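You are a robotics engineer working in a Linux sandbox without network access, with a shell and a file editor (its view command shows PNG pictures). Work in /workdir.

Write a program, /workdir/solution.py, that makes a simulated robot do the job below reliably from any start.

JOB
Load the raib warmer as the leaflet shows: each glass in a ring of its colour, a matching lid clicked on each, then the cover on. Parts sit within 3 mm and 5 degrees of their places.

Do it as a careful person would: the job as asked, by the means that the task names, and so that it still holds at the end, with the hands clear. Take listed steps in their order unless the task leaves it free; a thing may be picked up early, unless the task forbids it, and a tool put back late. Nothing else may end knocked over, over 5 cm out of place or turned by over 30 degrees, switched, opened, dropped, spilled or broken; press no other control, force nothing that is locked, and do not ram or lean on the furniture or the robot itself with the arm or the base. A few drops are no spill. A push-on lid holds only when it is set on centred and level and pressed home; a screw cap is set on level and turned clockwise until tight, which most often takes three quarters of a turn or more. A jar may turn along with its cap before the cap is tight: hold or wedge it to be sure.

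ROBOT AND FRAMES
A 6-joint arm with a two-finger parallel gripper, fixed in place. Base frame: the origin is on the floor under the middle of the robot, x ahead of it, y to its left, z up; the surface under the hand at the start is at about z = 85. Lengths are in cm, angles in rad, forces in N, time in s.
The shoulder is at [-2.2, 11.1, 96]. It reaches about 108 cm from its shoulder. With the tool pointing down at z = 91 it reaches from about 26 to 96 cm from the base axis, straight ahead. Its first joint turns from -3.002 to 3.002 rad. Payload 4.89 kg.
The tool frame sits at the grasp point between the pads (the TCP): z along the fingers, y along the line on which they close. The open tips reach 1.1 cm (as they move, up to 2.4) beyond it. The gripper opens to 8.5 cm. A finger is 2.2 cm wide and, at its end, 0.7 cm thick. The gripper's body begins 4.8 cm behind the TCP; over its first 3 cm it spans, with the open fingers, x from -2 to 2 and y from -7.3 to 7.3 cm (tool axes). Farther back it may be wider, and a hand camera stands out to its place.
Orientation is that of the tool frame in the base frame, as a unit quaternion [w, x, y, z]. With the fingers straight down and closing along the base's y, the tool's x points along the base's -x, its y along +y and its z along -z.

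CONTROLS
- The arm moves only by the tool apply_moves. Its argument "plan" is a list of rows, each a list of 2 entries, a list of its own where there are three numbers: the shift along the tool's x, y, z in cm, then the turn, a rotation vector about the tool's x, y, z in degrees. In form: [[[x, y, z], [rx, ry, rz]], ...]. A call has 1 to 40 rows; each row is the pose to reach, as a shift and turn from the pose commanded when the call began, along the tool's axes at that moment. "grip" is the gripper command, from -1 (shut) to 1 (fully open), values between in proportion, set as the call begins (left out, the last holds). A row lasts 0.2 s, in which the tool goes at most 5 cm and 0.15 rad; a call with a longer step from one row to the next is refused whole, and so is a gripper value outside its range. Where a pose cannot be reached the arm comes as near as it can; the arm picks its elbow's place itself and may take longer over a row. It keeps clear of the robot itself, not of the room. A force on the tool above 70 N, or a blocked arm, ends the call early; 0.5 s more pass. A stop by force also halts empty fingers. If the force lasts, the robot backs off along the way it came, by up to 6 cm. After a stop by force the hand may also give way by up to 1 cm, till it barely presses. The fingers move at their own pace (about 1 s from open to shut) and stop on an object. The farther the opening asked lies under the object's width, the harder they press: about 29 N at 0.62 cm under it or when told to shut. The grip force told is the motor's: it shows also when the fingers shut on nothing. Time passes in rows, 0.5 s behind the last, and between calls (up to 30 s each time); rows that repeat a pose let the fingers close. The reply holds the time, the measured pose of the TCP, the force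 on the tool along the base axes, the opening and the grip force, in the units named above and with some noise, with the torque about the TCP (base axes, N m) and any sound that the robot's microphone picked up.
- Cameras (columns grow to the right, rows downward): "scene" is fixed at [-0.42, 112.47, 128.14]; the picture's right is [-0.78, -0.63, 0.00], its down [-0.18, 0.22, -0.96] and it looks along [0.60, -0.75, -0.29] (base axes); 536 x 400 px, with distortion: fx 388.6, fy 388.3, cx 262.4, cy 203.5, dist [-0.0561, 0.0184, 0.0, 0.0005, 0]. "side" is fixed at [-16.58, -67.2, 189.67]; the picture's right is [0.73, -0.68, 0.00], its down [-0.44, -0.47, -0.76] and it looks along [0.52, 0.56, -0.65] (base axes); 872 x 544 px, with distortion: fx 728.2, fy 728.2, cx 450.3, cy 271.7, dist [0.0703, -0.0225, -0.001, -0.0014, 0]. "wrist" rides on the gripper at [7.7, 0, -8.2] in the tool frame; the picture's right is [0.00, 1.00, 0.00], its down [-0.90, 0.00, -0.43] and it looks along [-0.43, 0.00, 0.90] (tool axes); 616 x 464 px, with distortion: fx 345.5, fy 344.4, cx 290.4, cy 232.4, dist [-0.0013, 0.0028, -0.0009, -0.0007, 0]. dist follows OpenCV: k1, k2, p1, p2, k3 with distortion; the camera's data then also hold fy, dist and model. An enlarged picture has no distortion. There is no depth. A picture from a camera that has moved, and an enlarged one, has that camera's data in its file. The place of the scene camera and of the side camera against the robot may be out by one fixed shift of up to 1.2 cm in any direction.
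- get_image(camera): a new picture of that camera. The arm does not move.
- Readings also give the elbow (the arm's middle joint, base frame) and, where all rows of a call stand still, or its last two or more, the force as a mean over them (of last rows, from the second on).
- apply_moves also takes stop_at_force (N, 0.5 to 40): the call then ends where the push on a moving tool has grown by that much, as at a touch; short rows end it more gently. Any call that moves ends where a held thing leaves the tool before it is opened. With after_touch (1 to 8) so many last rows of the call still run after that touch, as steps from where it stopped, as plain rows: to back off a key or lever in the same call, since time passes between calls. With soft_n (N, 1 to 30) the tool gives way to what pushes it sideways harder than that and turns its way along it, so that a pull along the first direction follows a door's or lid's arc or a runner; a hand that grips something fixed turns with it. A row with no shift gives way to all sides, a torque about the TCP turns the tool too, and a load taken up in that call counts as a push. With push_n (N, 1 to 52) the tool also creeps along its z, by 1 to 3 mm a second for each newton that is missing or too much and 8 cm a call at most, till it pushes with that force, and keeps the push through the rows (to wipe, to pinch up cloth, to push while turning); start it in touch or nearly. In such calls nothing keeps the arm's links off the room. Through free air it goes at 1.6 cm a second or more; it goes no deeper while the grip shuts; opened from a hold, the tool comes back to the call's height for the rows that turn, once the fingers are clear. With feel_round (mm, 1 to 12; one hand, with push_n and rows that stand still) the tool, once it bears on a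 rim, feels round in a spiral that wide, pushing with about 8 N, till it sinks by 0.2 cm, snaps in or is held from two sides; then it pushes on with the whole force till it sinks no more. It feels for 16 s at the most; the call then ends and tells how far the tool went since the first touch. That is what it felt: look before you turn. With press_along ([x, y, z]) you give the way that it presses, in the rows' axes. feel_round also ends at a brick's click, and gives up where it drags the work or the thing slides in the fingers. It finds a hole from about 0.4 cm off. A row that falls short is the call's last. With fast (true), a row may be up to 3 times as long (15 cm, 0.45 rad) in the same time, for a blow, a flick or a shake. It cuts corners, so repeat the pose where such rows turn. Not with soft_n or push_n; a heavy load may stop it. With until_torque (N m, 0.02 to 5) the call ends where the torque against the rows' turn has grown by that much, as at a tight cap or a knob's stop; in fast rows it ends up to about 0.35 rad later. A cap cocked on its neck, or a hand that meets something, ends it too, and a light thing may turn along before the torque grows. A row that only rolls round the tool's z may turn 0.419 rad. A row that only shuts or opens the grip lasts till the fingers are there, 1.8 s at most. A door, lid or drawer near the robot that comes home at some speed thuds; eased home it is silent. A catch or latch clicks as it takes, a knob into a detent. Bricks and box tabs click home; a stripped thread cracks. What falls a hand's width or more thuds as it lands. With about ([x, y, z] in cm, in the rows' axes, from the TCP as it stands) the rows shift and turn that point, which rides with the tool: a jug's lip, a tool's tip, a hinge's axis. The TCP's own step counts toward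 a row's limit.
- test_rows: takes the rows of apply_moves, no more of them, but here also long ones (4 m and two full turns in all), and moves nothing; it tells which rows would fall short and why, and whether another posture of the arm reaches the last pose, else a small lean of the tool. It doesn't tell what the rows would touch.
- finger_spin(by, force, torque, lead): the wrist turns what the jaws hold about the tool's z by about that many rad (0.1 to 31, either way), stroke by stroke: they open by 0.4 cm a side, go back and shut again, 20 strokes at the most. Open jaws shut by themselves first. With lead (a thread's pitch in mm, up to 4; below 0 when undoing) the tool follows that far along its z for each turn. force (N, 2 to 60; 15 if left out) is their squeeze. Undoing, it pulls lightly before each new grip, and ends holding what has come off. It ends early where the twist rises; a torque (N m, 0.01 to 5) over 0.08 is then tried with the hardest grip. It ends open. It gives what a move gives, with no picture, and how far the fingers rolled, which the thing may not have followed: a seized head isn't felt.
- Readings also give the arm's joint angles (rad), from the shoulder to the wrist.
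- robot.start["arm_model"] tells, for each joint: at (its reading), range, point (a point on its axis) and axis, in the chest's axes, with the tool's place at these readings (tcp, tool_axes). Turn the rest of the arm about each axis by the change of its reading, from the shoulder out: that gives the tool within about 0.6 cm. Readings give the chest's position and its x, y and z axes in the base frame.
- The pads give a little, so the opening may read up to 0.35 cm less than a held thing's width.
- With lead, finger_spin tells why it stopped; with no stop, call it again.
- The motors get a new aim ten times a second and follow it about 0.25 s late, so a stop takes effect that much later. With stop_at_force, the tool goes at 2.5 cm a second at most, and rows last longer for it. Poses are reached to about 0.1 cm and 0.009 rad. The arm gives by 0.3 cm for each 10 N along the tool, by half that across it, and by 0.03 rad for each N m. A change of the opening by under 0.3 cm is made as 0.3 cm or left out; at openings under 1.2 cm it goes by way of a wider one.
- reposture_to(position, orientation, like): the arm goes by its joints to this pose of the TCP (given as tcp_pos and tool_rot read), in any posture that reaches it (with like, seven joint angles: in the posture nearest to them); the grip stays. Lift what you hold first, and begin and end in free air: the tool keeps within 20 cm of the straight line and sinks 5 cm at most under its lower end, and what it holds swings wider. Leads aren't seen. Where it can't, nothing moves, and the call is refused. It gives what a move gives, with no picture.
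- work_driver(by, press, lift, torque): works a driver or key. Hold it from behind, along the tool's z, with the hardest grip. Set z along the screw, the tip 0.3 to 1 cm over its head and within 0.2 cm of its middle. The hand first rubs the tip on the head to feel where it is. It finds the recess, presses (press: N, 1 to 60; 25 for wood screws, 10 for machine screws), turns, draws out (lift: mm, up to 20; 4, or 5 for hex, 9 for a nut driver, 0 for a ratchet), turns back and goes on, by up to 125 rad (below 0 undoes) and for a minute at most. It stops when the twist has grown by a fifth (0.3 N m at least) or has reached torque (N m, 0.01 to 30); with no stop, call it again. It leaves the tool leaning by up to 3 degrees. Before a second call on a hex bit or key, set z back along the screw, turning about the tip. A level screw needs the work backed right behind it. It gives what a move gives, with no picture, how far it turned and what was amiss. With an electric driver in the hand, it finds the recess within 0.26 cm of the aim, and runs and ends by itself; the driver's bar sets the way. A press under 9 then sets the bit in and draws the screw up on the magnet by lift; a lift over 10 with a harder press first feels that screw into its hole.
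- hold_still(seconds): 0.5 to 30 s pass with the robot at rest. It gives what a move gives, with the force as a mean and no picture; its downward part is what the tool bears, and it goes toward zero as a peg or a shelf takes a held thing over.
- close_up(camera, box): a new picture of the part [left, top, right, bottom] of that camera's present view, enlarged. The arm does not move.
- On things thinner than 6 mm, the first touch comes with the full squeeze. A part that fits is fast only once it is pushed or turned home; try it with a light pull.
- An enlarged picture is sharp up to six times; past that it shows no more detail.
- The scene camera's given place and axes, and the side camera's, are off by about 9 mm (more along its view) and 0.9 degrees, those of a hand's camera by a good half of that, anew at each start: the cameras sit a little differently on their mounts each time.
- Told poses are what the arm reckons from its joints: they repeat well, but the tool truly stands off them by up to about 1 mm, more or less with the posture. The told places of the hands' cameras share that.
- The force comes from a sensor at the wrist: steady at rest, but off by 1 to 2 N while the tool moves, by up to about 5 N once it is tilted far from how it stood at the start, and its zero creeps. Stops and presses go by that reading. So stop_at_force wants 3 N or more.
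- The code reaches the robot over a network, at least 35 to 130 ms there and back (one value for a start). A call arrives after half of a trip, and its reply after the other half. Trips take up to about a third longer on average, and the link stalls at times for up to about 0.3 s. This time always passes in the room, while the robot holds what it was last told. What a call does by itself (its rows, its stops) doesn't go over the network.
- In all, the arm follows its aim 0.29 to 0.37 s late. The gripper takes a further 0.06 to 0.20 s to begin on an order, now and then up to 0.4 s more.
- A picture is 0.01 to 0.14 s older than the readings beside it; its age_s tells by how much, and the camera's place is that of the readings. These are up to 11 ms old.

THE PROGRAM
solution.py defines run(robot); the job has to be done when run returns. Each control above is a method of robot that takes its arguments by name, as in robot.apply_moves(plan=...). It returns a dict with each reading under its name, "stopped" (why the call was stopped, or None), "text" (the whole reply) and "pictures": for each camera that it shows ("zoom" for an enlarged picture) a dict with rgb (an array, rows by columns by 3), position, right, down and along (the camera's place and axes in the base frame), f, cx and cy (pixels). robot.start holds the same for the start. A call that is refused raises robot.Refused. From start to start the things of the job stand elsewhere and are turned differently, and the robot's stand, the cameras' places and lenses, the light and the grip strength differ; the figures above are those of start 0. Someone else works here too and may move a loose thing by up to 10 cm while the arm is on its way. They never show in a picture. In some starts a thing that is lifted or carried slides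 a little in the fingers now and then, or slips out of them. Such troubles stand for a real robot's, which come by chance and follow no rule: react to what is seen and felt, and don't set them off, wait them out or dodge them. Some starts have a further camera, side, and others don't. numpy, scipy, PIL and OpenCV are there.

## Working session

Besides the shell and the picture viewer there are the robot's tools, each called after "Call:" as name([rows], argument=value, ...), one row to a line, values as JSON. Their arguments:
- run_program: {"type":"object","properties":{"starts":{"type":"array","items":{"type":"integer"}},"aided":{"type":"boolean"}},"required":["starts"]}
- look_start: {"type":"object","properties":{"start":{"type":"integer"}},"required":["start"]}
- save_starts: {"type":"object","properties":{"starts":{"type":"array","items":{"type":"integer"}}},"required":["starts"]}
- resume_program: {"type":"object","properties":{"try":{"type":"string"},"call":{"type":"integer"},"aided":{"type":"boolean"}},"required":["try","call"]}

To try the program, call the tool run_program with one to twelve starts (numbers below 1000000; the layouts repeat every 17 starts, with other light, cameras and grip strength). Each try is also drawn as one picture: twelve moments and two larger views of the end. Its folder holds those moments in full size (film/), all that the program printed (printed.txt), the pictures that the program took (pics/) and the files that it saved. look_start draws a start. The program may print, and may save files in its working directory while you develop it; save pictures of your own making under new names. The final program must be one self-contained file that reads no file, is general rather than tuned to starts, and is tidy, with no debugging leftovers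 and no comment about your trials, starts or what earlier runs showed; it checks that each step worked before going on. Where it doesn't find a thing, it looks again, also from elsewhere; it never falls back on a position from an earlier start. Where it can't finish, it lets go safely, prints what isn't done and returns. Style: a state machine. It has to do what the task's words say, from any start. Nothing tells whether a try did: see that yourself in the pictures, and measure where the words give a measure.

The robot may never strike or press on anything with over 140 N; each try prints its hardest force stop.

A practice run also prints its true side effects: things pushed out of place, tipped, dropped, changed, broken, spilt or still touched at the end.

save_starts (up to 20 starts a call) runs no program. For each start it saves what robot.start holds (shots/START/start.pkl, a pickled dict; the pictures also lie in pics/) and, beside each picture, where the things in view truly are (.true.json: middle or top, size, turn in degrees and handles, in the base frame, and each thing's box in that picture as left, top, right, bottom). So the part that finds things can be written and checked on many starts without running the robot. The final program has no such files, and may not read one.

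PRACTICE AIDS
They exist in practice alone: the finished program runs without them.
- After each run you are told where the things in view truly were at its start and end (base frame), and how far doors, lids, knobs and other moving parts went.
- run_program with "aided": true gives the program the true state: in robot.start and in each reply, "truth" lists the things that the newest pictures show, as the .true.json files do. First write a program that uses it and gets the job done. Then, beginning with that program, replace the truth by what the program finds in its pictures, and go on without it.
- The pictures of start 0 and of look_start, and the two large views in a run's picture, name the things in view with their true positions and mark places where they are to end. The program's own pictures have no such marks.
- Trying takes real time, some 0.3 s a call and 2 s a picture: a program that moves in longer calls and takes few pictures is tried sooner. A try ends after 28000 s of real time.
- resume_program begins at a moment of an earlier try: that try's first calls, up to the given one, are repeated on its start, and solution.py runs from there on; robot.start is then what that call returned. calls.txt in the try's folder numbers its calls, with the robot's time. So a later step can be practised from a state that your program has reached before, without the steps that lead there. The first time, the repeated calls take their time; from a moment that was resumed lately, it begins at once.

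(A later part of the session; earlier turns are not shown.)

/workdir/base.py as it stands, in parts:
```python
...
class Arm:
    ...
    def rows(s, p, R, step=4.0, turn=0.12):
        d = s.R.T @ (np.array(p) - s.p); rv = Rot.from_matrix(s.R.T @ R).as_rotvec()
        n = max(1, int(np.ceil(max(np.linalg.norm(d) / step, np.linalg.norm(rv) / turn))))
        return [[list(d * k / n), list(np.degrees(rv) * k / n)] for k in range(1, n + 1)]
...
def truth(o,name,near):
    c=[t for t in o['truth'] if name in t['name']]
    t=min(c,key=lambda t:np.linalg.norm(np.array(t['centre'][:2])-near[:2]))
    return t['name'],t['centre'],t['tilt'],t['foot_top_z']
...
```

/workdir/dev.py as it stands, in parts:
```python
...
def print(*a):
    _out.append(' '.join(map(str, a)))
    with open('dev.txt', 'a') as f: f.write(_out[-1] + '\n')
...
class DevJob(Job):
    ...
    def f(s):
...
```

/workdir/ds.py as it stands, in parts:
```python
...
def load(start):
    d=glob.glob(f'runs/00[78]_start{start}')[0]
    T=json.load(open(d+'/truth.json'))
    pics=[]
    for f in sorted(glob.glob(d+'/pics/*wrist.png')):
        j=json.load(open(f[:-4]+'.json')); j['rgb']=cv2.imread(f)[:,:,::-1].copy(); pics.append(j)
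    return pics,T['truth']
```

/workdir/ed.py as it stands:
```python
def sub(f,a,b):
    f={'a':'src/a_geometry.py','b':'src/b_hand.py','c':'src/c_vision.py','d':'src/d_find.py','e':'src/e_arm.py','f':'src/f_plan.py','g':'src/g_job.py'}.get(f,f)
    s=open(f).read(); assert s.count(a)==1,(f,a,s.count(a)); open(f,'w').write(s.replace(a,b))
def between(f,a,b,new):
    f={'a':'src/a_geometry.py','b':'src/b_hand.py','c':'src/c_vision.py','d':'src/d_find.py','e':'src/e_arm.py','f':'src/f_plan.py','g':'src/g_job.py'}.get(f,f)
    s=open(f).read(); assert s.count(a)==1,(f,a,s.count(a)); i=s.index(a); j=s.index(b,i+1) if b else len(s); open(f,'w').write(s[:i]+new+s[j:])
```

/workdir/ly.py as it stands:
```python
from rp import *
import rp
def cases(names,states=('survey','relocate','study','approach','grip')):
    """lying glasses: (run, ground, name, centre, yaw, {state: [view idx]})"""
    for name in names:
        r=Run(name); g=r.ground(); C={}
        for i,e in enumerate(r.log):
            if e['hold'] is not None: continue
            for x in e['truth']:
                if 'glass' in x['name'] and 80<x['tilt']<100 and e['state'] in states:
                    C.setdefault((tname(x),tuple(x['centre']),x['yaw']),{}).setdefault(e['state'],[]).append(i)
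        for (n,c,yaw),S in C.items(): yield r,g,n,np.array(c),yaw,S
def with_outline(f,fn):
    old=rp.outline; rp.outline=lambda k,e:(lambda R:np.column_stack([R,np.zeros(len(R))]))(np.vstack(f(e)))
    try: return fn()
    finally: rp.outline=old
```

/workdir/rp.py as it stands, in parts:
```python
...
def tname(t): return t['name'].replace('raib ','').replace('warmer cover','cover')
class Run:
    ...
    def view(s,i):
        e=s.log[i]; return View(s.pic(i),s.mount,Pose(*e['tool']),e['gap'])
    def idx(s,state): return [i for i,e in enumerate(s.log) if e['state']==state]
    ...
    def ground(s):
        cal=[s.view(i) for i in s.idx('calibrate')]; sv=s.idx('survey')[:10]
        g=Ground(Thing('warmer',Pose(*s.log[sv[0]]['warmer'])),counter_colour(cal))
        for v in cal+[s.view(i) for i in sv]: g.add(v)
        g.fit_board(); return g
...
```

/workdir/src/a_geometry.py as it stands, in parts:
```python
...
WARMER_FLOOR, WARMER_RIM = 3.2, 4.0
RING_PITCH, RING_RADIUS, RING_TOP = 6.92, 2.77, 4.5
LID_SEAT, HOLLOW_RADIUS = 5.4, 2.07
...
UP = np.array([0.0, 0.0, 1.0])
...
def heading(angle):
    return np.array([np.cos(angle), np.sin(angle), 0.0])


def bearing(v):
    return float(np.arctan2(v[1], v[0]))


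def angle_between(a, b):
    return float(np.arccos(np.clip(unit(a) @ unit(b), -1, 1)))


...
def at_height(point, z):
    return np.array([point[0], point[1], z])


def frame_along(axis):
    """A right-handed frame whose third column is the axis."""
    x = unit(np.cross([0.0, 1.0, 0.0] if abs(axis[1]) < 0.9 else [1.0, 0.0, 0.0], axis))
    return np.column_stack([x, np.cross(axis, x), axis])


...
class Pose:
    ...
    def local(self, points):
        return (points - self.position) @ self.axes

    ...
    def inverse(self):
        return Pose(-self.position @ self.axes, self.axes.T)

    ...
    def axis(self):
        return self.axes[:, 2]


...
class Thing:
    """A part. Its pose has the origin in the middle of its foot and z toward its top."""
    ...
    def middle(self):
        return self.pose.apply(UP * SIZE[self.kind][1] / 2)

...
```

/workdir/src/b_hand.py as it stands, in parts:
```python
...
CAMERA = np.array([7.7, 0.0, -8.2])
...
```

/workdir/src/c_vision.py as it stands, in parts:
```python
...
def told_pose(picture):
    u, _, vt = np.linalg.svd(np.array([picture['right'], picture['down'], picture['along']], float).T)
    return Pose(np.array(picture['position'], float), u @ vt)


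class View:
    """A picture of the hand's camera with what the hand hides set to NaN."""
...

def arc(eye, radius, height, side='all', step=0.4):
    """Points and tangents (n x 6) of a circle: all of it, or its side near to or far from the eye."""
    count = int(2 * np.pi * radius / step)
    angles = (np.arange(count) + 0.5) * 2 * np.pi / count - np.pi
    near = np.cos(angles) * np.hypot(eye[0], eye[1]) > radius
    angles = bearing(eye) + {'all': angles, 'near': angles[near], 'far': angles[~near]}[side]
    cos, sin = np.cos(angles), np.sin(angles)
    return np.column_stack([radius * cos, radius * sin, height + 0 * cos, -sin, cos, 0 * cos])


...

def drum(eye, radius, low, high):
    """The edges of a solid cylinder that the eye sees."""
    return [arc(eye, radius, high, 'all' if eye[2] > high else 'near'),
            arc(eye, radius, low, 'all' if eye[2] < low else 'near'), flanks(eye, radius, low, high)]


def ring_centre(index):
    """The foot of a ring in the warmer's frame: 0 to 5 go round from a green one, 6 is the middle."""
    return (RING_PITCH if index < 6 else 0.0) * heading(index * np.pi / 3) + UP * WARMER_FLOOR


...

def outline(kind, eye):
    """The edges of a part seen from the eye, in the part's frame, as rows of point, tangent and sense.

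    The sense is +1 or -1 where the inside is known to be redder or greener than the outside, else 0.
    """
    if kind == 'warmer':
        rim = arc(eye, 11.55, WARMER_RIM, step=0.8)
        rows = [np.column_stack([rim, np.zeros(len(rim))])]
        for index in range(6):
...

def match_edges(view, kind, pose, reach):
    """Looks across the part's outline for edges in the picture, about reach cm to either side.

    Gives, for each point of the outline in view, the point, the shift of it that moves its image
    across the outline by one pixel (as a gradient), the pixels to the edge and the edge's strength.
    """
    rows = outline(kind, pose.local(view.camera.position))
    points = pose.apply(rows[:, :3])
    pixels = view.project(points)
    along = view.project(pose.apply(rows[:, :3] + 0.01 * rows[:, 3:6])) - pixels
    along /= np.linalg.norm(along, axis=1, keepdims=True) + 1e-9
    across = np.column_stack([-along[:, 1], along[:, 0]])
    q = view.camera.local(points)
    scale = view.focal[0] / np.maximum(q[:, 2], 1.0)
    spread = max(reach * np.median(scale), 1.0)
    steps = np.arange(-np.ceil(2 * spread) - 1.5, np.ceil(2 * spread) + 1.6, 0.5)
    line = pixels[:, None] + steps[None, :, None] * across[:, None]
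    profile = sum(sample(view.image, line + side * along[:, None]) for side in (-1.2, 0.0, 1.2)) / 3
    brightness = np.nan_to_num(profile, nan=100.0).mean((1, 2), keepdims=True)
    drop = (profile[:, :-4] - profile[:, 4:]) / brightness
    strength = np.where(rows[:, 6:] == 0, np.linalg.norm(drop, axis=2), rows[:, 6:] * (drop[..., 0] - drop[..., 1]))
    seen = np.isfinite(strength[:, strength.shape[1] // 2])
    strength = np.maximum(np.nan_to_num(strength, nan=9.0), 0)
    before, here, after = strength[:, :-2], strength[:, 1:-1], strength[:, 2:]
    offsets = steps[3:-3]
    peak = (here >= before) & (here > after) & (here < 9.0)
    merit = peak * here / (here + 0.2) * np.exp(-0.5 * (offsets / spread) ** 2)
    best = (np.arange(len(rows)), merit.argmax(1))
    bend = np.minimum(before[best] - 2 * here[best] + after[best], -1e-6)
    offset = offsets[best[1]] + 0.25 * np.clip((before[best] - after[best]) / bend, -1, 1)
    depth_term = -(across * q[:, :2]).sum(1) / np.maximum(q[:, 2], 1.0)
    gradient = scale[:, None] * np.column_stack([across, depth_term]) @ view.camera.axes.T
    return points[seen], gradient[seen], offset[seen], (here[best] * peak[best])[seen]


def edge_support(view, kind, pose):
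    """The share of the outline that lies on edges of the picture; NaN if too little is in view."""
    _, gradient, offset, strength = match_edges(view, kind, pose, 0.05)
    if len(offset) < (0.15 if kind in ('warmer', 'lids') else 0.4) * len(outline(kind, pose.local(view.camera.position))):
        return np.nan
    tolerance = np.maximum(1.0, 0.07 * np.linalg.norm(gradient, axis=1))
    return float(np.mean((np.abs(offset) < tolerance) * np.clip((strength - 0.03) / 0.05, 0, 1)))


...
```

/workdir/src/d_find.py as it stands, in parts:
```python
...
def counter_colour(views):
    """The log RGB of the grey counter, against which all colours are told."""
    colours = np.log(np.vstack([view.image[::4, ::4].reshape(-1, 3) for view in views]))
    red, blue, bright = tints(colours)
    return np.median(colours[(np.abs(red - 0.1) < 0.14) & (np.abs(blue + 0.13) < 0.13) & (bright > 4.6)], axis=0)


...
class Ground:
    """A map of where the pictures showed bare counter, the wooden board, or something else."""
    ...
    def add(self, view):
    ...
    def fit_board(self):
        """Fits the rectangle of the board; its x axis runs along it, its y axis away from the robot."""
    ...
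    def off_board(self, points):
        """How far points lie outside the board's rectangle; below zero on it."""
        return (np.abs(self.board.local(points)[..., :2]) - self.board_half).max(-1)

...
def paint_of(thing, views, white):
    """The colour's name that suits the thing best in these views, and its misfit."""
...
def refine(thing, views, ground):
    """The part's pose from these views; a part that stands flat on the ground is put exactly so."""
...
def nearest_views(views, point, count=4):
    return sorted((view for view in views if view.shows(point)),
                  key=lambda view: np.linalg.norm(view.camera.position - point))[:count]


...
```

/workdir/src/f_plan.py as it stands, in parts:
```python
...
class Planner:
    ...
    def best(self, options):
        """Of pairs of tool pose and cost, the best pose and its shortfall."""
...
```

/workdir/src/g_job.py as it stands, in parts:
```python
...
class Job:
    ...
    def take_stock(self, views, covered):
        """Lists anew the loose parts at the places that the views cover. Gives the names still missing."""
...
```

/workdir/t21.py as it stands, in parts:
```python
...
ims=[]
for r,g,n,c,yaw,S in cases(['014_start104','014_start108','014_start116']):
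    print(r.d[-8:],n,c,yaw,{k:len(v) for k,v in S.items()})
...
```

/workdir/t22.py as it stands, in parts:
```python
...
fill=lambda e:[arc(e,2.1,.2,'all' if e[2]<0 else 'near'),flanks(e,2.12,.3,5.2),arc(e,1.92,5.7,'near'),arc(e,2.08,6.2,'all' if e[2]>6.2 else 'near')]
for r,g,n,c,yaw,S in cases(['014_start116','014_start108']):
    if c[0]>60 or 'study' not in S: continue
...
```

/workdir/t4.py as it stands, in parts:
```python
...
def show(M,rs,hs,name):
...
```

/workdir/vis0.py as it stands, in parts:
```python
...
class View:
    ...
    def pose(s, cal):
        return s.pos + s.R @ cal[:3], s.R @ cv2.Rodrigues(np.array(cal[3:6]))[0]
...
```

View /workdir/pics/a.png

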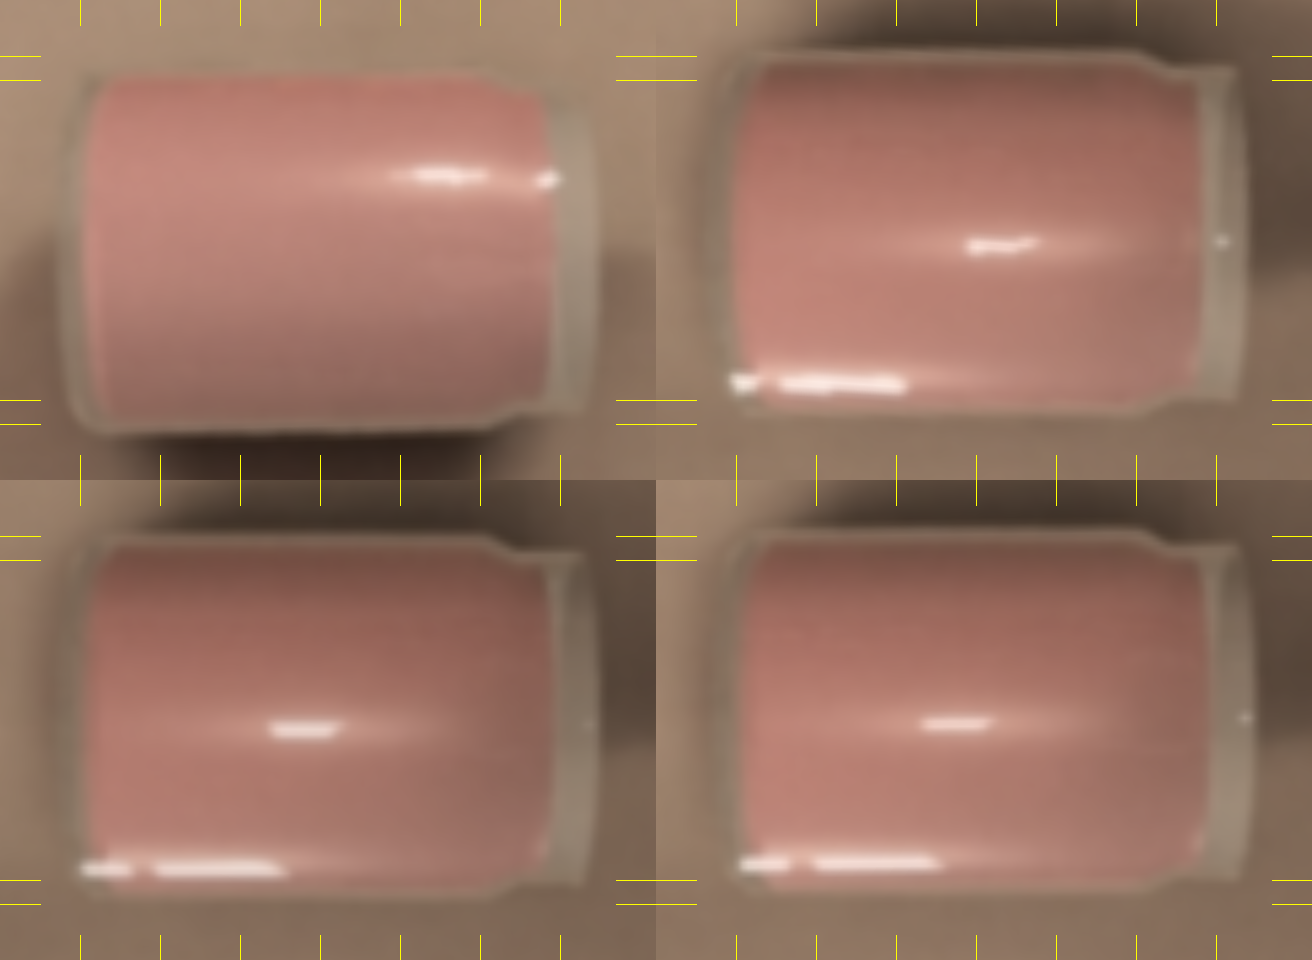

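```bash
cd /workdir && cp -r src src_bak1 && python3 - <<'E'
from ed import *
between('c','def arc(','def drum(','''def arc(eye, radius, height, side='all', step=0.4, slack=0.0):
    """Outline rows of a circle: all of it, or its side near to or far from the eye."""
    count = int(2 * np.pi * radius / step)
    angles = (np.arange(count) + 0.5) * 2 * np.pi / count - np.pi
    near = np.cos(angles) * np.hypot(eye[0], eye[1]) > radius
    angles = bearing(eye) + {'all': angles, 'near': angles[near], 'far': angles[~near]}[side]
    cos, sin, zero = np.cos(angles), np.sin(angles), np.zeros(len(angles))
    return np.column_stack([radius * cos, radius * sin, height + zero, -sin, cos, zero, zero, slack + zero])


def flanks(eye, radius, low, high, step=0.4, slack=0.0):
    """Outline rows of the two straight sides of a cylinder's silhouette."""
    distance = np.hypot(eye[0], eye[1])
    return np.array([[*at_height(radius * heading(bearing(eye) + side * np.arccos(radius / distance)), z), 0, 0, side, 0, slack]
                     for side in (-1, 1) for z in np.arange(low + step / 2, high, step) if distance > radius]).reshape(-1, 8)


''')
between('c','def outline(','def match_edges(','''def moved(rows, by, sense=0):
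    return rows + [*by, 0, 0, 0, sense, 0]


def glass_edges(eye):
    """The edges of a glass: its clear wall and lip, and the filling behind them."""
    if angle_between(eye - UP * 6.2, UP) < 0.9:
        mouth = np.interp(eye[2], [16, 30], [1.92, 2.03])  # from afar, the lip's two edges blur into one
        edges = [arc(eye, mouth, 6.2, 'near', 0.25), arc(eye, 1.92, 5.7, 'far', 0.25), arc(eye, 2.08, 6.2, 'far'),
                 arc(eye, 2.25, 0.0, 'near'), flanks(eye, 2.28, 0.0, 5.0)]
        return edges + [arc(eye, 2.08, 0.2, 'near'), flanks(eye, 2.1, 0.2, 5.0)] * bool(eye[2] < 18)
    edges = [flanks(eye, 2.21, 0.3, 5.0, slack=0.1), flanks(eye, 2.0, 5.4, 5.9, 0.17, 0.1),
             arc(eye, 2.2, 0.15, 'all' if eye[2] < 0 else 'near', slack=0.14),
             arc(eye, 1.92, 5.72, 'near', slack=0.04), arc(eye, 2.04, 6.2, 'all' if eye[2] > 6.2 else 'near', slack=0.06)]
    return edges


def outline(kind, eye):
    """The edges of a part seen from the eye, in the part's frame, as rows of point, tangent, sense and slack.

    The sense is +1 or -1 where the inside is known to be redder or greener than the outside, else 0.
    The slack is how far off the point the edge may show.
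    """
    if kind == 'warmer':
        edges = [arc(eye, 11.55, WARMER_RIM, step=0.8)]
        for index in range(6):
            centre = at_height(ring_centre(index), 0)
            edges += [moved(arc(eye - centre, RING_RADIUS, height, side), centre, index % 2 * 2 - 1)
                      for height, side in ((RING_TOP, 'far'), (WARMER_FLOOR, 'near'))]
    elif kind == 'glass':
        edges = glass_edges(eye)
    elif kind == 'lid':
        edges = drum(eye, 2.48, 0.0, 1.27) + [arc(eye, HOLLOW_RADIUS, 0.0)] * bool(eye[2] < 0)
    elif kind == 'lids':
        edges = [moved(arc(eye - centre, 2.48, LID_SEAT + 1.27), centre) for centre in map(ring_centre, range(7))]
    elif kind == 'hollow':
        edges = [arc(eye, HOLLOW_RADIUS, 0.0 if eye[2] < 0 else 1.27)]
    else:
        edges = [arc(eye, 1.63, 10.03, step=0.15), arc(eye, 10.95, 0.0, 'near', 0.8),
                 arc(eye, 10.95, 0.65, 'far', 0.8), arc(eye, 10.6, 0.65, 'near', 0.8), arc(eye, 10.6, 0.0, 'far', 0.8)]
    return np.vstack(edges)


def shrunk(values, by):
    return np.sign(values) * np.maximum(np.abs(values) - by, 0)


''')
sub('c',"""    spread = max(reach * np.median(scale), 1.0)
    steps = np.arange(-np.ceil(2 * spread) - 1.5, np.ceil(2 * spread) + 1.6, 0.5)
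""","""    spread, slack = max(reach * np.median(scale), 1.0), rows[:, 7] * scale
    width = np.ceil(2 * spread + np.median(slack))
    steps = np.arange(-width - 1.5, width + 1.6, 0.5)
""")
sub('c',"np.where(rows[:, 6:] == 0, np.linalg.norm(drop, axis=2), rows[:, 6:] * (drop[..., 0] - drop[..., 1]))","np.where(rows[:, 6:7] == 0, np.linalg.norm(drop, axis=2), rows[:, 6:7] * (drop[..., 0] - drop[..., 1]))")
sub('c',"np.exp(-0.5 * (offsets / spread) ** 2)","np.exp(-0.5 * (shrunk(offsets, slack[:, None]) / spread) ** 2)")
sub('c',"    offset = offsets[best[1]] + 0.25 * np.clip((before[best] - after[best]) / bend, -1, 1)\n","    offset = shrunk(offsets[best[1]] + 0.25 * np.clip((before[best] - after[best]) / bend, -1, 1), slack)\n")
E
sed -i "s/rp.outline=lambda k,e:(lambda R:np.column_stack(\[R,np.zeros(len(R))\]))(np.vstack(f(e)))/rp.outline=lambda k,e:np.vstack(f(e))/" ly.py
cat > t23.py <<'E'
from ly import *
ims=[]
for r,g,n,c,yaw,S in cases(['014_start104','014_start108','014_start116']):
    for st in ('survey','relocate','study','approach','grip'):
        if st not in S: continue
        V=[r.view(i) for i in S[st][:10 if st=='survey' else None]]
        V=nearest_views(V,c,3)
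        if not V: continue
        F=[]
        for a in np.radians([yaw+90,yaw-90]):
            t=Thing('glass',Pose(c-3.1*heading(a),frame_along(heading(a))))
            F.append(refine(t,V,g))
        print(r.d[-3:],n,c,st,len(V),'d%.0f'%np.linalg.norm(V[0].camera.position-c),*['| %4.0f s%.2f %s %s'%(np.degrees(bearing(f.pose.axis)),f.support,np.array([edge_support(v,'glass',f.pose) for v in V]),f.middle-c) for f in F],'%s %.2f'%paint_of(F[0],V,g.white))
E
python3 t23.py
```

```text
104 green glass [ 87.4 -24.7  87.3] survey 3 d42 |   -2 s0.89 [0.94 0.91 0.83] [ 0.16  0.01 -0.06] |  178 s0.72 [0.8  0.7  0.66] [ 0.06  0.   -0.05] green 0.09
104 green glass [ 87.4 -24.7  87.3] study 3 d28 |   -2 s0.92 [0.93 0.91 0.92] [ 0.13  0.01 -0.01] |  178 s0.85 [0.84 0.87 0.85] [ 0.1   0.01 -0.02] white 0.11
104 green glass [ 87.4 -24.7  87.3] approach 3 d16 |   -2 s0.93 [0.95 0.94 0.91] [0.07 0.02 0.03] |  176 s0.80 [0.94 0.61 0.84] [0.08 0.01 0.15] green 0.09
104 green glass [ 87.4 -24.7  87.3] grip 1 d11 |   -2 s0.97 [0.97] [-0.02  0.    0.03] |  178 s0.76 [0.76] [-0.19  0.04  0.19] green 0.09
104 green glass [40.3 21.2 87.3] survey 2 d39 | -110 s0.89 [0.81 0.97] [ 0.14 -0.    0.06] |   69 s0.82 [0.78 0.87] [ 0.1   0.05 -0.05] green 0.09
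104 green glass [40.3 21.2 87.3] relocate 3 d35 | -110 s0.79 [0.77 0.77 0.82] [ 0.05  0.08 -0.21] |   71 s0.76 [0.78 0.72 0.79] [0.05 0.06 0.09] green 0.09
104 green glass [40.3 21.2 87.3] study 2 d42 | -111 s0.91 [0.94 0.88] [ 0.04  0.04 -0.05] |   69 s0.78 [0.77 0.79] [ 0.05  0.   -0.03] green 0.08
108 pink glass [ 51.3 -18.9  87.3] survey 2 d37 |   -1 s0.73 [0.81 0.65] [ 0.38 -0.02 -0.21] |  178 s0.90 [0.83 0.97] [ 0.01  0.02 -0.11] pink 0.09
108 pink glass [ 51.3 -18.9  87.3] study 3 d25 |   -1 s0.77 [0.84 0.74 0.73] [-0.   -0.02 -0.09] |  179 s0.94 [0.95 0.95 0.92] [-0.   -0.01 -0.11] pink 0.09
108 pink glass [ 51.3 -18.9  87.3] approach 1 d16 |    1 s0.93 [0.93] [0.01 0.   0.04] |  179 s0.81 [0.81] [-0.03  0.02 -0.06] white 0.09
108 pink glass [ 51.3 -18.9  87.3] grip 1 d13 |   -4 s1.00 [1.] [ 0.2  -0.14  0.03] |  178 s0.99 [0.99] [-0.11 -0.   -0.05] green 0.90
108 green glass [ 87.5 -15.7  87.3] survey 3 d43 | -179 s0.77 [0.79 0.77 0.75] [-0.   -0.01 -0.15] |    1 s0.92 [0.93 0.95 0.88] [ 0.01  0.   -0.07] green 0.10
108 green glass [ 87.5 -15.7  87.3] study 3 d29 | -179 s0.84 [0.82 0.87 0.82] [ 0.04  0.03 -0.08] |    2 s0.91 [0.94 0.93 0.87] [ 0.03  0.04 -0.07] white 0.11
108 green glass [ 87.5 -15.7  87.3] approach 3 d16 |  180 s0.59 [0.42 0.57 0.77] [-0.17  0.04 -0.04] |    1 s0.95 [0.93 0.96 0.97] [ 0.04  0.03 -0.08] white 0.11
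108 green glass [ 87.5 -15.7  87.3] grip 3 d14 |  179 s0.40 [0.75  nan 0.06] [-0.94 -0.1   0.08] |    2 s0.53 [1.    nan 0.07] [-0.04  0.06 -0.  ] white 0.13
116 pink glass [ 56.6 -33.2  87.3] survey 1 d37 | -180 s0.92 [0.92] [-0.08  0.03  0.1 ] |    2 s0.74 [0.74] [-0.1   0.04 -0.05] pink 0.06
116 pink glass [ 56.6 -33.2  87.3] relocate 3 d35 |  179 s0.88 [0.84 0.88 0.93] [-0.09  0.01 -0.21] |   -1 s0.76 [0.8  0.77 0.71] [-0.08  0.01  0.19] pink 0.07
116 pink glass [ 56.6 -33.2  87.3] study 3 d23 |  180 s0.96 [0.95 0.95 0.98] [-0.06 -0.03 -0.04] |    0 s0.84 [0.82 0.78 0.93] [-0.02 -0.03 -0.02] pink 0.08
116 pink glass [ 91.7 -25.9  87.3] survey 3 d42 |   -3 s0.93 [0.94 0.91 0.94] [-0.04 -0.07 -0.1 ] |  176 s0.79 [0.77 0.81 0.78] [-0.04 -0.07 -0.23] pink 0.08
116 pink glass [ 91.7 -25.9  87.3] relocate 1 d55 |   -3 s0.96 [0.96] [ 0.03 -0.04 -0.07] |  178 s0.73 [0.73] [-0.72 -0.16  0.42] pink 0.06
116 pink glass [ 91.7 -25.9  87.3] study 3 d28 |   -4 s0.95 [0.97 0.9  0.97] [-0.05 -0.07 -0.04] |  176 s0.84 [0.8  0.86 0.86] [ 0.01 -0.05 -0.08] pink 0.09
116 pink glass [ 91.7 -25.9  87.3] approach 1 d17 |   -4 s0.97 [0.97] [-0.07 -0.03  0.  ] |  177 s0.91 [0.91] [-0.08 -0.05  0.09] pink 0.07
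116 pink glass [ 91.7 -25.9  87.3] grip 1 d11 |   -4 s0.99 [0.99] [-0.08 -0.01  0.04] |  176 s0.99 [0.99] [-0.21 -0.04 -0.03] pink 0.11
116 pink glass [43.4  2.2 87.3] survey 3 d37 | -144 s0.90 [0.91 0.84 0.97] [-0.1   0.05 -0.09] |   35 s0.82 [0.84 0.66 0.97] [-0.05  0.06 -0.07] pink 0.08
116 pink glass [43.4  2.2 87.3] relocate 3 d36 | -144 s0.90 [0.95 0.85 0.91] [-0.12  0.04 -0.17] |   36 s0.83 [0.89 0.82 0.78] [-0.11  0.07  0.19] pink 0.07
116 pink glass [43.4  2.2 87.3] study 3 d23 | -144 s0.92 [0.93 0.9  0.93] [-0.1   0.04 -0.08] |   36 s0.78 [0.8  0.81 0.74] [-0.06  0.05 -0.04] pink 0.07
116 pink glass [43.4  2.2 87.3] approach 1 d18 | -145 s0.95 [0.95] [-0.11  0.08 -0.23] |   36 s0.78 [0.78] [-0.15  0.01  0.16] pink 0.08
116 pink glass [43.4  2.2 87.3] grip 1 d12 | -144 s0.99 [0.99] [-0.17 -0.03  0.07] |   34 s1.00 [1.] [-0.04  0.01 -0.16] pink 0.11
116 pink glass [49.   3.7 87.3] relocate 3 d36 | -175 s0.93 [0.95 0.88 0.96] [-0.08 -0.02 -0.08] |    5 s0.84 [0.79 0.88 0.86] [-0.05 -0.02  0.15] pink 0.07
116 pink glass [49.   3.7 87.3] study 3 d23 | -176 s0.91 [0.98 0.89 0.86] [-0.07 -0.03 -0.09] |    5 s0.75 [0.73 0.8  0.73] [ 0.   -0.02 -0.05] pink 0.09
116 pink glass [49.   3.7 87.3] approach 1 d18 | -176 s0.94 [0.94] [-0.06 -0.01 -0.07] |    5 s0.86 [0.86] [-0.18 -0.02  0.22] pink 0.07
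116 pink glass [49.   3.7 87.3] grip 1 d12 | -175 s0.96 [0.96] [-0.05  0.   -0.07] |    5 s0.98 [0.98] [-0.06 -0.01 -0.03] white 0.11
116 pink glass [48.6  3.7 87.3] relocate 3 d35 | -179 s0.93 [0.96 0.91 0.9 ] [-0.08 -0.01 -0.11] |   -0 s0.82 [0.76 0.84 0.85] [-0.03 -0.01  0.09] pink 0.08
116 pink glass [48.6  3.7 87.3] study 3 d24 |  180 s0.93 [0.92 1.   0.88] [-0.09 -0.02 -0.08] |    0 s0.72 [0.75 0.78 0.64] [-0.   -0.01 -0.02] pink 0.07
116 pink glass [48.6  3.7 87.3] approach 1 d18 | -180 s0.93 [0.93] [-0.08 -0.   -0.02] |    1 s0.86 [0.86] [-0.18 -0.    0.23] pink 0.07
116 pink glass [48.6  3.7 87.3] grip 1 d12 | -179 s0.96 [0.96] [-0.04  0.01 -0.05] |    1 s0.98 [0.98] [-0.05  0.   -0.  ] white 0.11
116 pink glass [49.   4.  87.3] relocate 3 d36 | -180 s0.90 [0.89 0.88 0.92] [-0.12 -0.03 -0.07] |   -1 s0.85 [0.85 0.88 0.84] [-0.05 -0.03 -0.  ] pink 0.08
116 pink glass [49.   4.  87.3] study 3 d24 |  180 s0.92 [0.93 0.84 1.  ] [-0.11 -0.03 -0.11] |    0 s0.78 [0.8  0.72 0.83] [-0.37 -0.04 -0.11] pink 0.07
116 pink glass [49.   4.  87.3] approach 1 d18 | -180 s0.96 [0.96] [-0.12 -0.02  0.03] |   -0 s0.90 [0.9] [ 0.17 -0.01 -0.2 ] pink 0.08
116 pink glass [49.   4.  87.3] grip 1 d12 | -180 s0.96 [0.96] [-0.09  0.01 -0.08] |    0 s0.98 [0.98] [-0.08  0.01 -0.05] white 0.11
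```

```bash
cd /workdir && python3 - <<'E'
from ed import *
between('c','def glass_edges(','def outline(','''def glass_edges(eye, upright):
    """The edges of a glass: its clear wall and lip, and the filling behind them."""
    if upright and angle_between(eye - UP * 6.2, UP) < 0.9:
        mouth = np.interp(eye[2], [16, 30], [1.92, 2.03])  # from afar, the lip's two edges blur into one
        edges = [arc(eye, mouth, 6.2, 'near', 0.25), arc(eye, 1.92, 5.7, 'far', 0.25), arc(eye, 2.08, 6.2, 'far'),
                 arc(eye, 2.25, 0.0, 'near'), flanks(eye, 2.28, 0.0, 5.0)]
        return edges + [arc(eye, 2.08, 0.2, 'near'), flanks(eye, 2.1, 0.2, 5.0)] * bool(eye[2] < 18)
    foot, mouth = ('all' if in_sight else 'near' for in_sight in (eye[2] < 0, eye[2] > 6.2))
    return [flanks(eye, 2.21, 0.3, 5.0, slack=0.1), flanks(eye, 2.0, 5.4, 5.9, 0.17, 0.1), arc(eye, 2.2, 0.15, foot, slack=0.14),
            arc(eye, 1.92, 5.72, mouth, slack=0.04), arc(eye, 2.04, 6.2, mouth, slack=0.06)]


''')
sub('c','''def outline(kind, eye):
    """The edges of a part seen from the eye, in the part's frame,''','''def outline(view, kind, pose):
    """The edges of a part that the view has, in the part's frame,''')
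sub('c','''    if kind == 'warmer':
        edges''','''    eye = pose.local(view.camera.position)
    if kind == 'warmer':
        edges''')
sub('c',"glass_edges(eye)\n","glass_edges(eye, pose.axis[2] > 0.5)\n")
sub('c',"rows = outline(kind, pose.local(view.camera.position))","rows = outline(view, kind, pose)")
sub('c',"len(outline(kind, pose.local(view.camera.position)))","len(outline(view, kind, pose))")
E
sed -i "s/rp.outline=lambda k,e:np.vstack(f(e))/rp.outline=lambda v,k,p:np.vstack(f(p.local(v.camera.position)))/" ly.py
python3 t23.py | grep -v "survey\|reloc" | cut -c1-150
cat ds.py t14.py; python3 - <<'E'
import json,glob
for f in sorted(glob.glob('/workdir/runs/00[78]*/truth.json')):
    T=json.load(open(f)); 
    T=T[-1] if isinstance(T[0],list) else T
    print(f[-25:],[(t['name'][5:],t['centre'],t['yaw']) for t in T if 'glass' in t['name'] and t['tilt']>45])
E
```

```text
104 green glass [ 87.4 -24.7  87.3] study 3 d28 |   -2 s0.92 [0.93 0.91 0.92] [ 0.13  0.01 -0.01] |  178 s0.81 [0.85 0.79 0.8 ] [ 0.08  0.02 -0.02] wh
104 green glass [ 87.4 -24.7  87.3] approach 3 d16 |   -2 s0.93 [0.95 0.94 0.91] [0.07 0.02 0.03] |  177 s0.85 [0.94 0.78 0.84] [ 0.    0.02 -0.01] gr
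104 green glass [ 87.4 -24.7  87.3] grip 1 d11 |   -2 s0.97 [0.97] [-0.02  0.    0.03] |  178 s0.95 [0.95] [-0.08  0.03  0.07] green 0.09
104 green glass [40.3 21.2 87.3] study 2 d42 | -111 s0.87 [0.94 0.8 ] [ 0.05  0.05 -0.05] |   68 s0.74 [0.69 0.79] [ 0.01  0.03 -0.08] green 0.08
108 pink glass [ 51.3 -18.9  87.3] study 3 d25 |   -1 s0.75 [0.74 0.73 0.77] [ 0.03 -0.03 -0.12] |  179 s0.92 [0.93 0.94 0.89] [-0.01 -0.02 -0.12] pin
108 pink glass [ 51.3 -18.9  87.3] approach 1 d16 |    1 s0.93 [0.93] [0.01 0.   0.04] |  179 s0.98 [0.98] [ 0.07  0.   -0.12] white 0.09
108 pink glass [ 51.3 -18.9  87.3] grip 1 d13 |   -4 s1.00 [1.] [ 0.2  -0.14  0.03] |  179 s1.00 [1.] [-0.07  0.   -0.02] green 0.90
108 green glass [ 87.5 -15.7  87.3] study 3 d29 | -179 s0.75 [0.76 0.76 0.72] [-0.    0.02 -0.08] |    2 s0.91 [0.94 0.93 0.87] [ 0.03  0.04 -0.07] wh
108 green glass [ 87.5 -15.7  87.3] approach 3 d16 | -179 s0.82 [0.86 0.82 0.79] [-0.17  0.03 -0.06] |    1 s0.95 [0.93 0.96 0.97] [ 0.04  0.03 -0.08]
108 green glass [ 87.5 -15.7  87.3] grip 3 d14 |  177 s0.37 [0.68  nan 0.07] [-0.27 -0.2  -0.04] |    2 s0.53 [1.    nan 0.07] [-0.04  0.06 -0.  ] whi
116 pink glass [ 56.6 -33.2  87.3] study 3 d23 |  180 s0.95 [0.93 0.95 0.98] [-0.06 -0.03 -0.04] |    0 s0.84 [0.83 0.77 0.92] [ 0.   -0.03 -0.03] pin
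116 pink glass [ 91.7 -25.9  87.3] study 3 d28 |   -4 s0.95 [0.97 0.9  0.97] [-0.05 -0.07 -0.04] |  176 s0.75 [0.72 0.76 0.76] [-0.   -0.04 -0.08] pin
116 pink glass [ 91.7 -25.9  87.3] approach 1 d17 |   -4 s0.97 [0.97] [-0.07 -0.03  0.  ] |  176 s0.86 [0.86] [-0.3  -0.    0.04] pink 0.07
116 pink glass [ 91.7 -25.9  87.3] grip 1 d11 |   -4 s0.99 [0.99] [-0.08 -0.01  0.04] |  176 s0.94 [0.94] [-0.26 -0.03  0.01] pink 0.11
116 pink glass [43.4  2.2 87.3] study 3 d23 | -144 s0.92 [0.92 0.9  0.93] [-0.1   0.04 -0.09] |   36 s0.73 [0.72 0.79 0.68] [-0.03  0.06 -0.07] pink 0
116 pink glass [43.4  2.2 87.3] approach 1 d18 | -145 s0.94 [0.94] [-0.1   0.08 -0.22] |   36 s0.78 [0.78] [-0.15  0.01  0.16] pink 0.08
116 pink glass [43.4  2.2 87.3] grip 1 d12 | -144 s0.99 [0.99] [-0.17 -0.03  0.08] |   34 s1.00 [1.] [-0.04  0.01 -0.16] pink 0.11
116 pink glass [49.   3.7 87.3] study 3 d23 | -176 s0.90 [0.98 0.88 0.86] [-0.06 -0.02 -0.09] |    5 s0.76 [0.81 0.78 0.69] [ 0.03 -0.02 -0.06] pink 0
116 pink glass [49.   3.7 87.3] approach 1 d18 | -176 s0.93 [0.93] [-0.06 -0.01 -0.07] |    5 s0.86 [0.86] [-0.18 -0.02  0.22] pink 0.07
116 pink glass [49.   3.7 87.3] grip 1 d12 | -175 s0.97 [0.97] [-0.05  0.   -0.06] |    5 s0.98 [0.98] [-0.06 -0.01 -0.03] white 0.11
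116 pink glass [48.6  3.7 87.3] study 3 d24 | -180 s0.92 [0.9  1.   0.86] [-0.08 -0.02 -0.07] |    1 s0.73 [0.75 0.78 0.64] [ 0.02 -0.01 -0.02] pink 0
116 pink glass [48.6  3.7 87.3] approach 1 d18 | -180 s0.93 [0.93] [-0.07 -0.   -0.02] |    1 s0.86 [0.86] [-0.18 -0.    0.23] pink 0.07
116 pink glass [48.6  3.7 87.3] grip 1 d12 | -179 s0.97 [0.97] [-0.04  0.01 -0.05] |    1 s0.98 [0.98] [-0.05  0.   -0.  ] white 0.11
116 pink glass [49.   4.  87.3] study 3 d24 |  180 s0.92 [0.91 0.83 1.  ] [-0.1  -0.03 -0.11] |    0 s0.74 [0.74 0.71 0.77] [ 0.04 -0.02 -0.04] pink 0
116 pink glass [49.   4.  87.3] approach 1 d18 | -180 s0.95 [0.95] [-0.12 -0.02  0.04] |   -0 s0.90 [0.9] [ 0.17 -0.01 -0.2 ] pink 0.08
116 pink glass [49.   4.  87.3] grip 1 d12 | -180 s0.96 [0.96] [-0.08  0.01 -0.07] |    0 s0.98 [0.98] [-0.08  0.01 -0.05] white 0.11
import json, glob, cv2, numpy as np, os
def load(start):
    d=glob.glob(f'runs/00[78]_start{start}')[0]
    T=json.load(open(d+'/truth.json'))
    pics=[]
    for f in sorted(glob.glob(d+'/pics/*wrist.png')):
        j=json.load(open(f[:-4]+'.json')); j['rgb']=cv2.imread(f)[:,:,::-1].copy(); pics.append(j)
    return pics,T['truth']
from rp import *
r=Run(sys.argv[1]); g=r.ground(); I=r.idx('survey')[:10]
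V=[r.view(i) for i in I]
t0=time.time(); F=find_things(V,g,[step_name(s) for s in STEPS],lambda p:g.off_board(p)<28,lambda t:True); print(time.time()-t0)
print([(t.name,round(t.support,2)) for t in F])
F=[t for t in F if t.support<.8]
sheet([zoomed(v,t,200,t.name) for t in F for v in (nearest_views(V,t.middle)*3)[:3]],9)Traceback (most recent call last):
  File "<stdin>", line 4, in <module>
KeyError: 0
```

```bash
cd /workdir && grep -l "cal2\?.pkl" t*.py; cat t11.py | head -40; python3 - <<'E'
import json,glob
for f in sorted(glob.glob('/workdir/runs/00[78]*/truth.json')):
    T=json.load(open(f))['truth']
    print(f[-19:-11],[(t['name'][5:],t['centre'],t['yaw']) for t in T if 'glass' in t['name'] and t['tilt']>45])
E
```

```text
t3.py
t6.py
t7.py
t8.py
t9.py
from t9 import *
for f in ('e_arm','f_plan'): exec(open(f'src/{f}.py').read())
import glob
class R: pass
r=R(); r.start=pickle.load(open('shots/3/start.pkl','rb')); arm=Arm(r)
print(arm.shoulder, arm.posture(arm.pose), r.start['joint angles'], arm.links(arm.pose)[0], r.start['elbow'])
q=Pose(np.array([70,20,90.]),turn([.3,-.4,.1])@turn([0,0,1.])@DOWN); b=arm.pose_of(arm.posture(q)); print(b.position,np.abs(b.axes-q.axes).max())
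for s in map(int,sys.argv[1:]):
    p,T=load(s); m,wp,wa=CAL[s]; W=Thing('warmer',Pose(wp,wa))
    V=[mkview(x,m) for x in p]; g=Ground(W,counter_colour(V[-3:]))
    for v in V: g.add(v)
    g.fit_board()
    found=find_things(V,g,lambda p:g.off_board(p)<20 and flat_distance(p,wp)>11)
    off=wp-np.r_[[t for t in T if t['name']=='raib warmer'][0]['centre'][:2],86.2]
    print(s,*evaluate(found,T,off),sep='\n    ')
    pickle.dump(([(f.kind,f.pose.position,f.pose.axes,f.colour,f.support) for f in found],g.board.position,g.board.axes,g.board_half,g.counter),open(f'pics/found{s}.pkl','wb'))
start100 []
start101 []
start102 []
start103 []
start104 [(' raib glass', [87.4, -24.7, 87.3], -92.0)]
start105 []
start106 []
start107 []
start108 [('raib glass', [51.3, -18.9, 87.3], -91.0), (' raib glass', [87.5, -15.7, 87.3], 91.0)]
start109 [('raib glass', [81.8, -5.1, 87.3], -90.0)]
start110 [(' raib glass', [81.5, -32.9, 87.3], -87.0)]
start111 []
start112 [(' raib glass', [87.5, -19.6, 87.3], -93.0)]
start113 []
start114 [('raib glass', [82.2, -19.4, 87.3], -94.0)]
start115 []
start116 [('raib glass', [56.6, -33.2, 87.3], 90.0), ('raib glass', [91.7, -25.9, 87.3], -94.0)]
```

```bash
cd /workdir && cat t9.py; cat t8.py | head -20; ls runs; ls runs/008_start110/pics | head -40
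```

```text
from t8 import *
exec(open('src/d_find.py').read())
import sys
CAL=pickle.load(open('cal2.pkl','rb'))
def tname(t): return t['name'].replace('raib ','').replace('warmer cover','cover')
def evaluate(found,T,off=np.zeros(3),verbose=False):
    used=set(); out=[]
    for t in T:
        if t['name']=='raib warmer': continue
        c=[f for f in found if f.name==tname(t) and np.linalg.norm(f.middle-off-t['centre'])<1.5]
        if not c: out.append('MISS %s %s tilt %s'%(tname(t),t['centre'],t['tilt'])); continue
        f=c[0]; used.add(id(f)); e=f.middle-off-t['centre']; dt=np.degrees(f.tilt)-t['tilt']
        if verbose or f.support<0.7 or np.abs(e).max()>0.35 or abs(dt)>5: out.append('%s s%.2f n%d e%s tilt %.0f/%s'%(f.name,f.support,len(f.views),e,np.degrees(f.tilt),t['tilt']))
    for f in found:
        if id(f) not in used and f.support>0.5: out.append('FALSE %s s%.2f n%d %s tilt %.0f'%(f.name,f.support,len(f.views),f.middle.round(1),np.degrees(f.tilt)))
    return out
if __name__=='__main__':
  for s in map(int,sys.argv[1:]):
    p,T=load(s); m,wp,wa=CAL[s]; W=Thing('warmer',Pose(wp,wa)); t0=time.time()
    V=[mkview(x,m) for x in p]; g=Ground(W,counter_colour(V[-3:]))
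    for v in V[-3:]: g.add(v)
    g.fit_board(); y0=np.degrees(bearing(g.board.axes[:,0]))
    for v in V[:-3]: g.add(v)
    g.fit_board(); t1=time.time()
    found=find_things(V,g,lambda p:g.off_board(p)<20 and flat_distance(p,wp)>11)
    print(s,'board',round(y0,1),round(np.degrees(bearing(g.board.axes[:,0])),1),g.board.position[:2],g.board_half,'t',round(t1-t0,1),round(time.time()-t1,1))
    off=wp-np.r_[[t for t in T if t['name']=='raib warmer'][0]['centre'][:2],86.2]
    for l in evaluate(found,T,off): print('    ',l)
for f in ('a_geometry','b_hand','c_vision'): exec(open(f'src/{f}.py').read())
from ds import load
import time,pickle
np.set_printoptions(precision=2,suppress=True,linewidth=200)
CAMAX=np.array([[0,1,0],[-0.9026,0,-0.4305],[-0.4305,0,0.9026]]).T
def mkview(pic,mount=np.zeros(6),gap=8.5):
    u,_,vt=np.linalg.svd(np.array([pic['right'],pic['down'],pic['along']],float).T)
    tool=Pose(np.array(pic['position'],float),u@vt)@Pose(CAMERA,CAMAX).inverse()
    return View(pic,mount,tool,gap)
if __name__=='__main__':
  CAL={}; ims=[]
  for s in range(100,117):
    p,T=load(s); W=[t for t in T if t['name']=='raib warmer'][0]; t0=time.time()
    V=[mkview(x) for x in p]; F=[spot_warmer(v,85) for v in V]; i=[k for k in range(len(V)) if F[k]][::-1]
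    m,w=calibrate([V[k] for k in i],[F[k] for k in i]); CAL[s]=(m,w.pose.position,w.pose.axes)
    print(s,len(i),m[:3],np.degrees(m[3:6]),'err',w.pose.position-[*W['centre'][:2],86.2],round(w.support,2),round(time.time()-t0,1))
    if s in (100,105,107,110,115,116):
        v=V[11]; im=p[11]['rgb'][:,:,::-1].copy(); im[np.isnan(v.image[...,0])]//=2; im[np.isnan(v.image[...,0]),0]+=90; ims.append(im[200:])
  pickle.dump(CAL,open('cal2.pkl','wb'))
  cv2.imwrite('pics/a.png',np.vstack([np.hstack(ims[:2]),np.hstack(ims[2:4]),np.hstack(ims[4:])]))
002_start10
004_start10
005_start10
006_start10
007_start100
007_start101
007_start102
007_start103
007_start104
007_start105
007_start106
007_start107
007_start108
008_start109
008_start110
008_start111
008_start112
008_start113
008_start114
008_start115
008_start116
009_start100
010_start100
011_start100
012_start100
013_start100
014_start101
014_start104
014_start108
014_start111
014_start116
000_scene.json
000_scene.png
000_side.json
000_side.png
000_wrist.json
000_wrist.png
006_wrist.json
006_wrist.png
008_wrist.json
008_wrist.png
011_wrist.json
011_wrist.png
013_wrist.json
013_wrist.png
015_wrist.json
015_wrist.png
018_wrist.json
018_wrist.png
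020_wrist.json
020_wrist.png
022_wrist.json
022_wrist.png
025_wrist.json
025_wrist.png
031_wrist.json
031_wrist.png
034_wrist.json
034_wrist.png
036_wrist.json
036_wrist.png
```

```bash
cd /workdir && cat > sv.py <<'E'
"""offline survey check on the 17 layouts (runs 007/008) and on the later runs"""
from rp import *
from ds import load
CAMAX=np.array([[0,1,0],[-0.9026,0,-0.4305],[-0.4305,0,0.9026]]).T
CAL=pickle.load(open('cal2.pkl','rb'))
def mkview(pic,mount,gap=8.5):
    return View(pic,mount,told_pose(pic)@Pose(CAMERA,CAMAX).inverse(),gap)
def evaluate(found,T,off=np.zeros(3),verbose=False):
    used=set(); out=[]
    for t in T:
        if t['name']=='raib warmer': continue
        c=[f for f in found if f.name==tname(t) and np.linalg.norm(f.middle-off-t['centre'])<1.5]
        if not c: out.append('MISS %s %s tilt %s'%(tname(t),t['centre'],t['tilt'])); continue
        f=c[0]; used.add(id(f)); e=f.middle-off-t['centre']; dt=np.degrees(f.tilt)-t['tilt']
        if verbose or f.support<0.7 or np.abs(e).max()>0.35 or abs(dt)>5 or t['tilt']>60: out.append('%s s%.2f n%d e%s tilt %.0f/%s dir %.0f'%(f.name,f.support,len(f.views),e,np.degrees(f.tilt),t['tilt'],np.degrees(bearing(f.pose.axis))))
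    for f in found:
        if id(f) not in used and f.support>0.5: out.append('FALSE %s s%.2f n%d %s tilt %.0f'%(f.name,f.support,len(f.views),f.middle.round(1),np.degrees(f.tilt)))
    return out
def case(s):
    if isinstance(s,int):
        p,T=load(s); m,wp,wa=CAL[s]; W=Thing('warmer',Pose(wp,wa))
        V=[mkview(x,m) for x in p]; g=Ground(W,counter_colour(V[-3:]))
        for v in V: g.add(v)
        g.fit_board(); return V[:-3],g,W,T
    r=Run(s); I=r.idx('survey')[:10]; T={}
    for i in I:
        for t in r.log[i]['truth']: T[t['name'],tuple(t['centre'])]=t
    return [r.view(i) for i in I],r.ground(),Thing('warmer',Pose(*r.log[I[0]]['warmer'])),list(T.values())
class J(Job):
    def __init__(s,g,W): s.ground,s.warmer,s.loose,s.done=g,W,[],[]
if __name__=='__main__':
  for s in sys.argv[1:]:
    s=int(s) if s.isdigit() else s
    V,g,W,T=case(s); t1=time.time(); j=J(g,W)
    j.take_stock(V,lambda p:g.off_board(p)<28)
    print(s,'t',round(time.time()-t1,1))
    w=[t for t in T if t['name']=='raib warmer']
    off=W.pose.position-np.r_[w[0]['centre'][:2],86.2]
    for l in evaluate(j.loose,T,off): print('    ',l)
E
export OMP_NUM_THREADS=1 OPENBLAS_NUM_THREADS=1; (python3 sv.py $(seq 100 108) 014_start104 014_start101 > o1.txt &  python3 sv.py $(seq 109 116) 014_start108 014_start116 014_start111 > o2.txt; wait); cat o1.txt o2.txt
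```

```text
100 t 6.7
     cover s0.69 n4 e[-0.1   0.01  0.05] tilt 0/0 dir 0
101 t 9.3
     pink lid s0.56 n2 e[0.47 0.4  0.05] tilt 0/0 dir 0
102 t 5.3
103 t 6.1
104 t 7.7
     green glass s0.86 n2 e[ 0.23 -0.09 -0.18] tilt 88/90 dir -2
105 t 10.1
     cover s0.64 n3 e[-0.15 -0.03  0.05] tilt 0/0 dir 0
     MISS pink lid [87.4, 58.5, 86.8] tilt 0
106 t 6.6
     MISS pink lid [76.8, 74.2, 86.6] tilt 24
107 t 5.6
108 t 14.6
     pink glass s0.78 n4 e[ 0.25  0.05 -0.44] tilt 90/90 dir -2
     green glass s0.87 n4 e[ 0.34  0.01 -0.1 ] tilt 84/90 dir 2
     cover s0.67 n3 e[-0.11 -0.08  0.05] tilt 0/0 dir 0
014_start104 t 16.8
     green glass s0.88 n3 e[ 0.21 -0.11 -0.25] tilt 89/90 dir -2
014_start101 t 7.7
109 t 32.2
     pink glass s0.63 n3 e[ 0.61 -0.79 -0.69] tilt 87/90 dir 2
110 t 70.7
     MISS green glass [81.5, -32.9, 87.3] tilt 90
111 t 12.3
     cover s0.68 n3 e[-0.07 -0.06  0.05] tilt 0/0 dir 0
     pink lid s0.73 n2 e[ 0.06  0.11 -0.5 ] tilt 7/30 dir -89
     MISS green lid [40.8, -1.3, 85.6] tilt 0
112 t 11.8
     green glass s0.83 n3 e[-0.14 -0.02 -0.08] tilt 89/90 dir 178
113 t 5.5
     MISS green lid [75.4, 74.5, 86.5] tilt 21
     green lid s0.84 n3 e[ 0.03 -0.08 -0.39] tilt 6/24 dir 89
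114 t 13.8
     MISS white glass [64.2, -1.0, 89.3] tilt 0
     pink glass s0.90 n3 e[ 0.06  0.02 -0.18] tilt 88/90 dir 178
     FALSE white glass s0.82 n1 [83.1 50.3 86.8] tilt 90
115 t 7.4
     MISS cover [74.2, 52.0, 91.2] tilt 0
     MISS white lid [66.4, 79.9, 85.6] tilt 0
     MISS pink lid [82.4, 68.5, 86.8] tilt 0
     MISS green lid [74.2, 68.5, 86.8] tilt 0
     FALSE white lid s0.77 n2 [73.1 31.  90.4] tilt 8
116 t 11.2
     pink glass s0.90 n4 e[ 0.03  0.   -0.29] tilt 90/90 dir 179
     pink glass s0.91 n3 e[ 0.   -0.08 -0.07] tilt 90/90 dir -3
     cover s0.65 n3 e[-0.05 -0.03  0.05] tilt 0/0 dir 0
014_start108 t 103.1
     MISS pink glass [51.3, -18.9, 87.3] tilt 90
     green glass s0.82 n3 e[ 0.11 -0.04 -0.19] tilt 89/90 dir 2
     pink lid s0.52 n1 e[0.53 0.19 0.05] tilt 0/0 dir 0
     FALSE pink glass s0.61 n1 [62.9 29.  91.8] tilt 90
014_start116 t 120.0
     MISS pink glass [56.6, -33.2, 87.3] tilt 90
     pink glass s0.58 n3 e[ 0.67  0.19 -0.23] tilt 90/90 dir 3
     FALSE pink glass s0.64 n2 [ 58.7 -31.4  87.3] tilt 87
014_start111 t 18.0
     pink lid s0.77 n1 e[ 0.02 -0.04  0.01] tilt 10/30 dir 110
     MISS green lid [40.8, -1.3, 85.6] tilt 0
```

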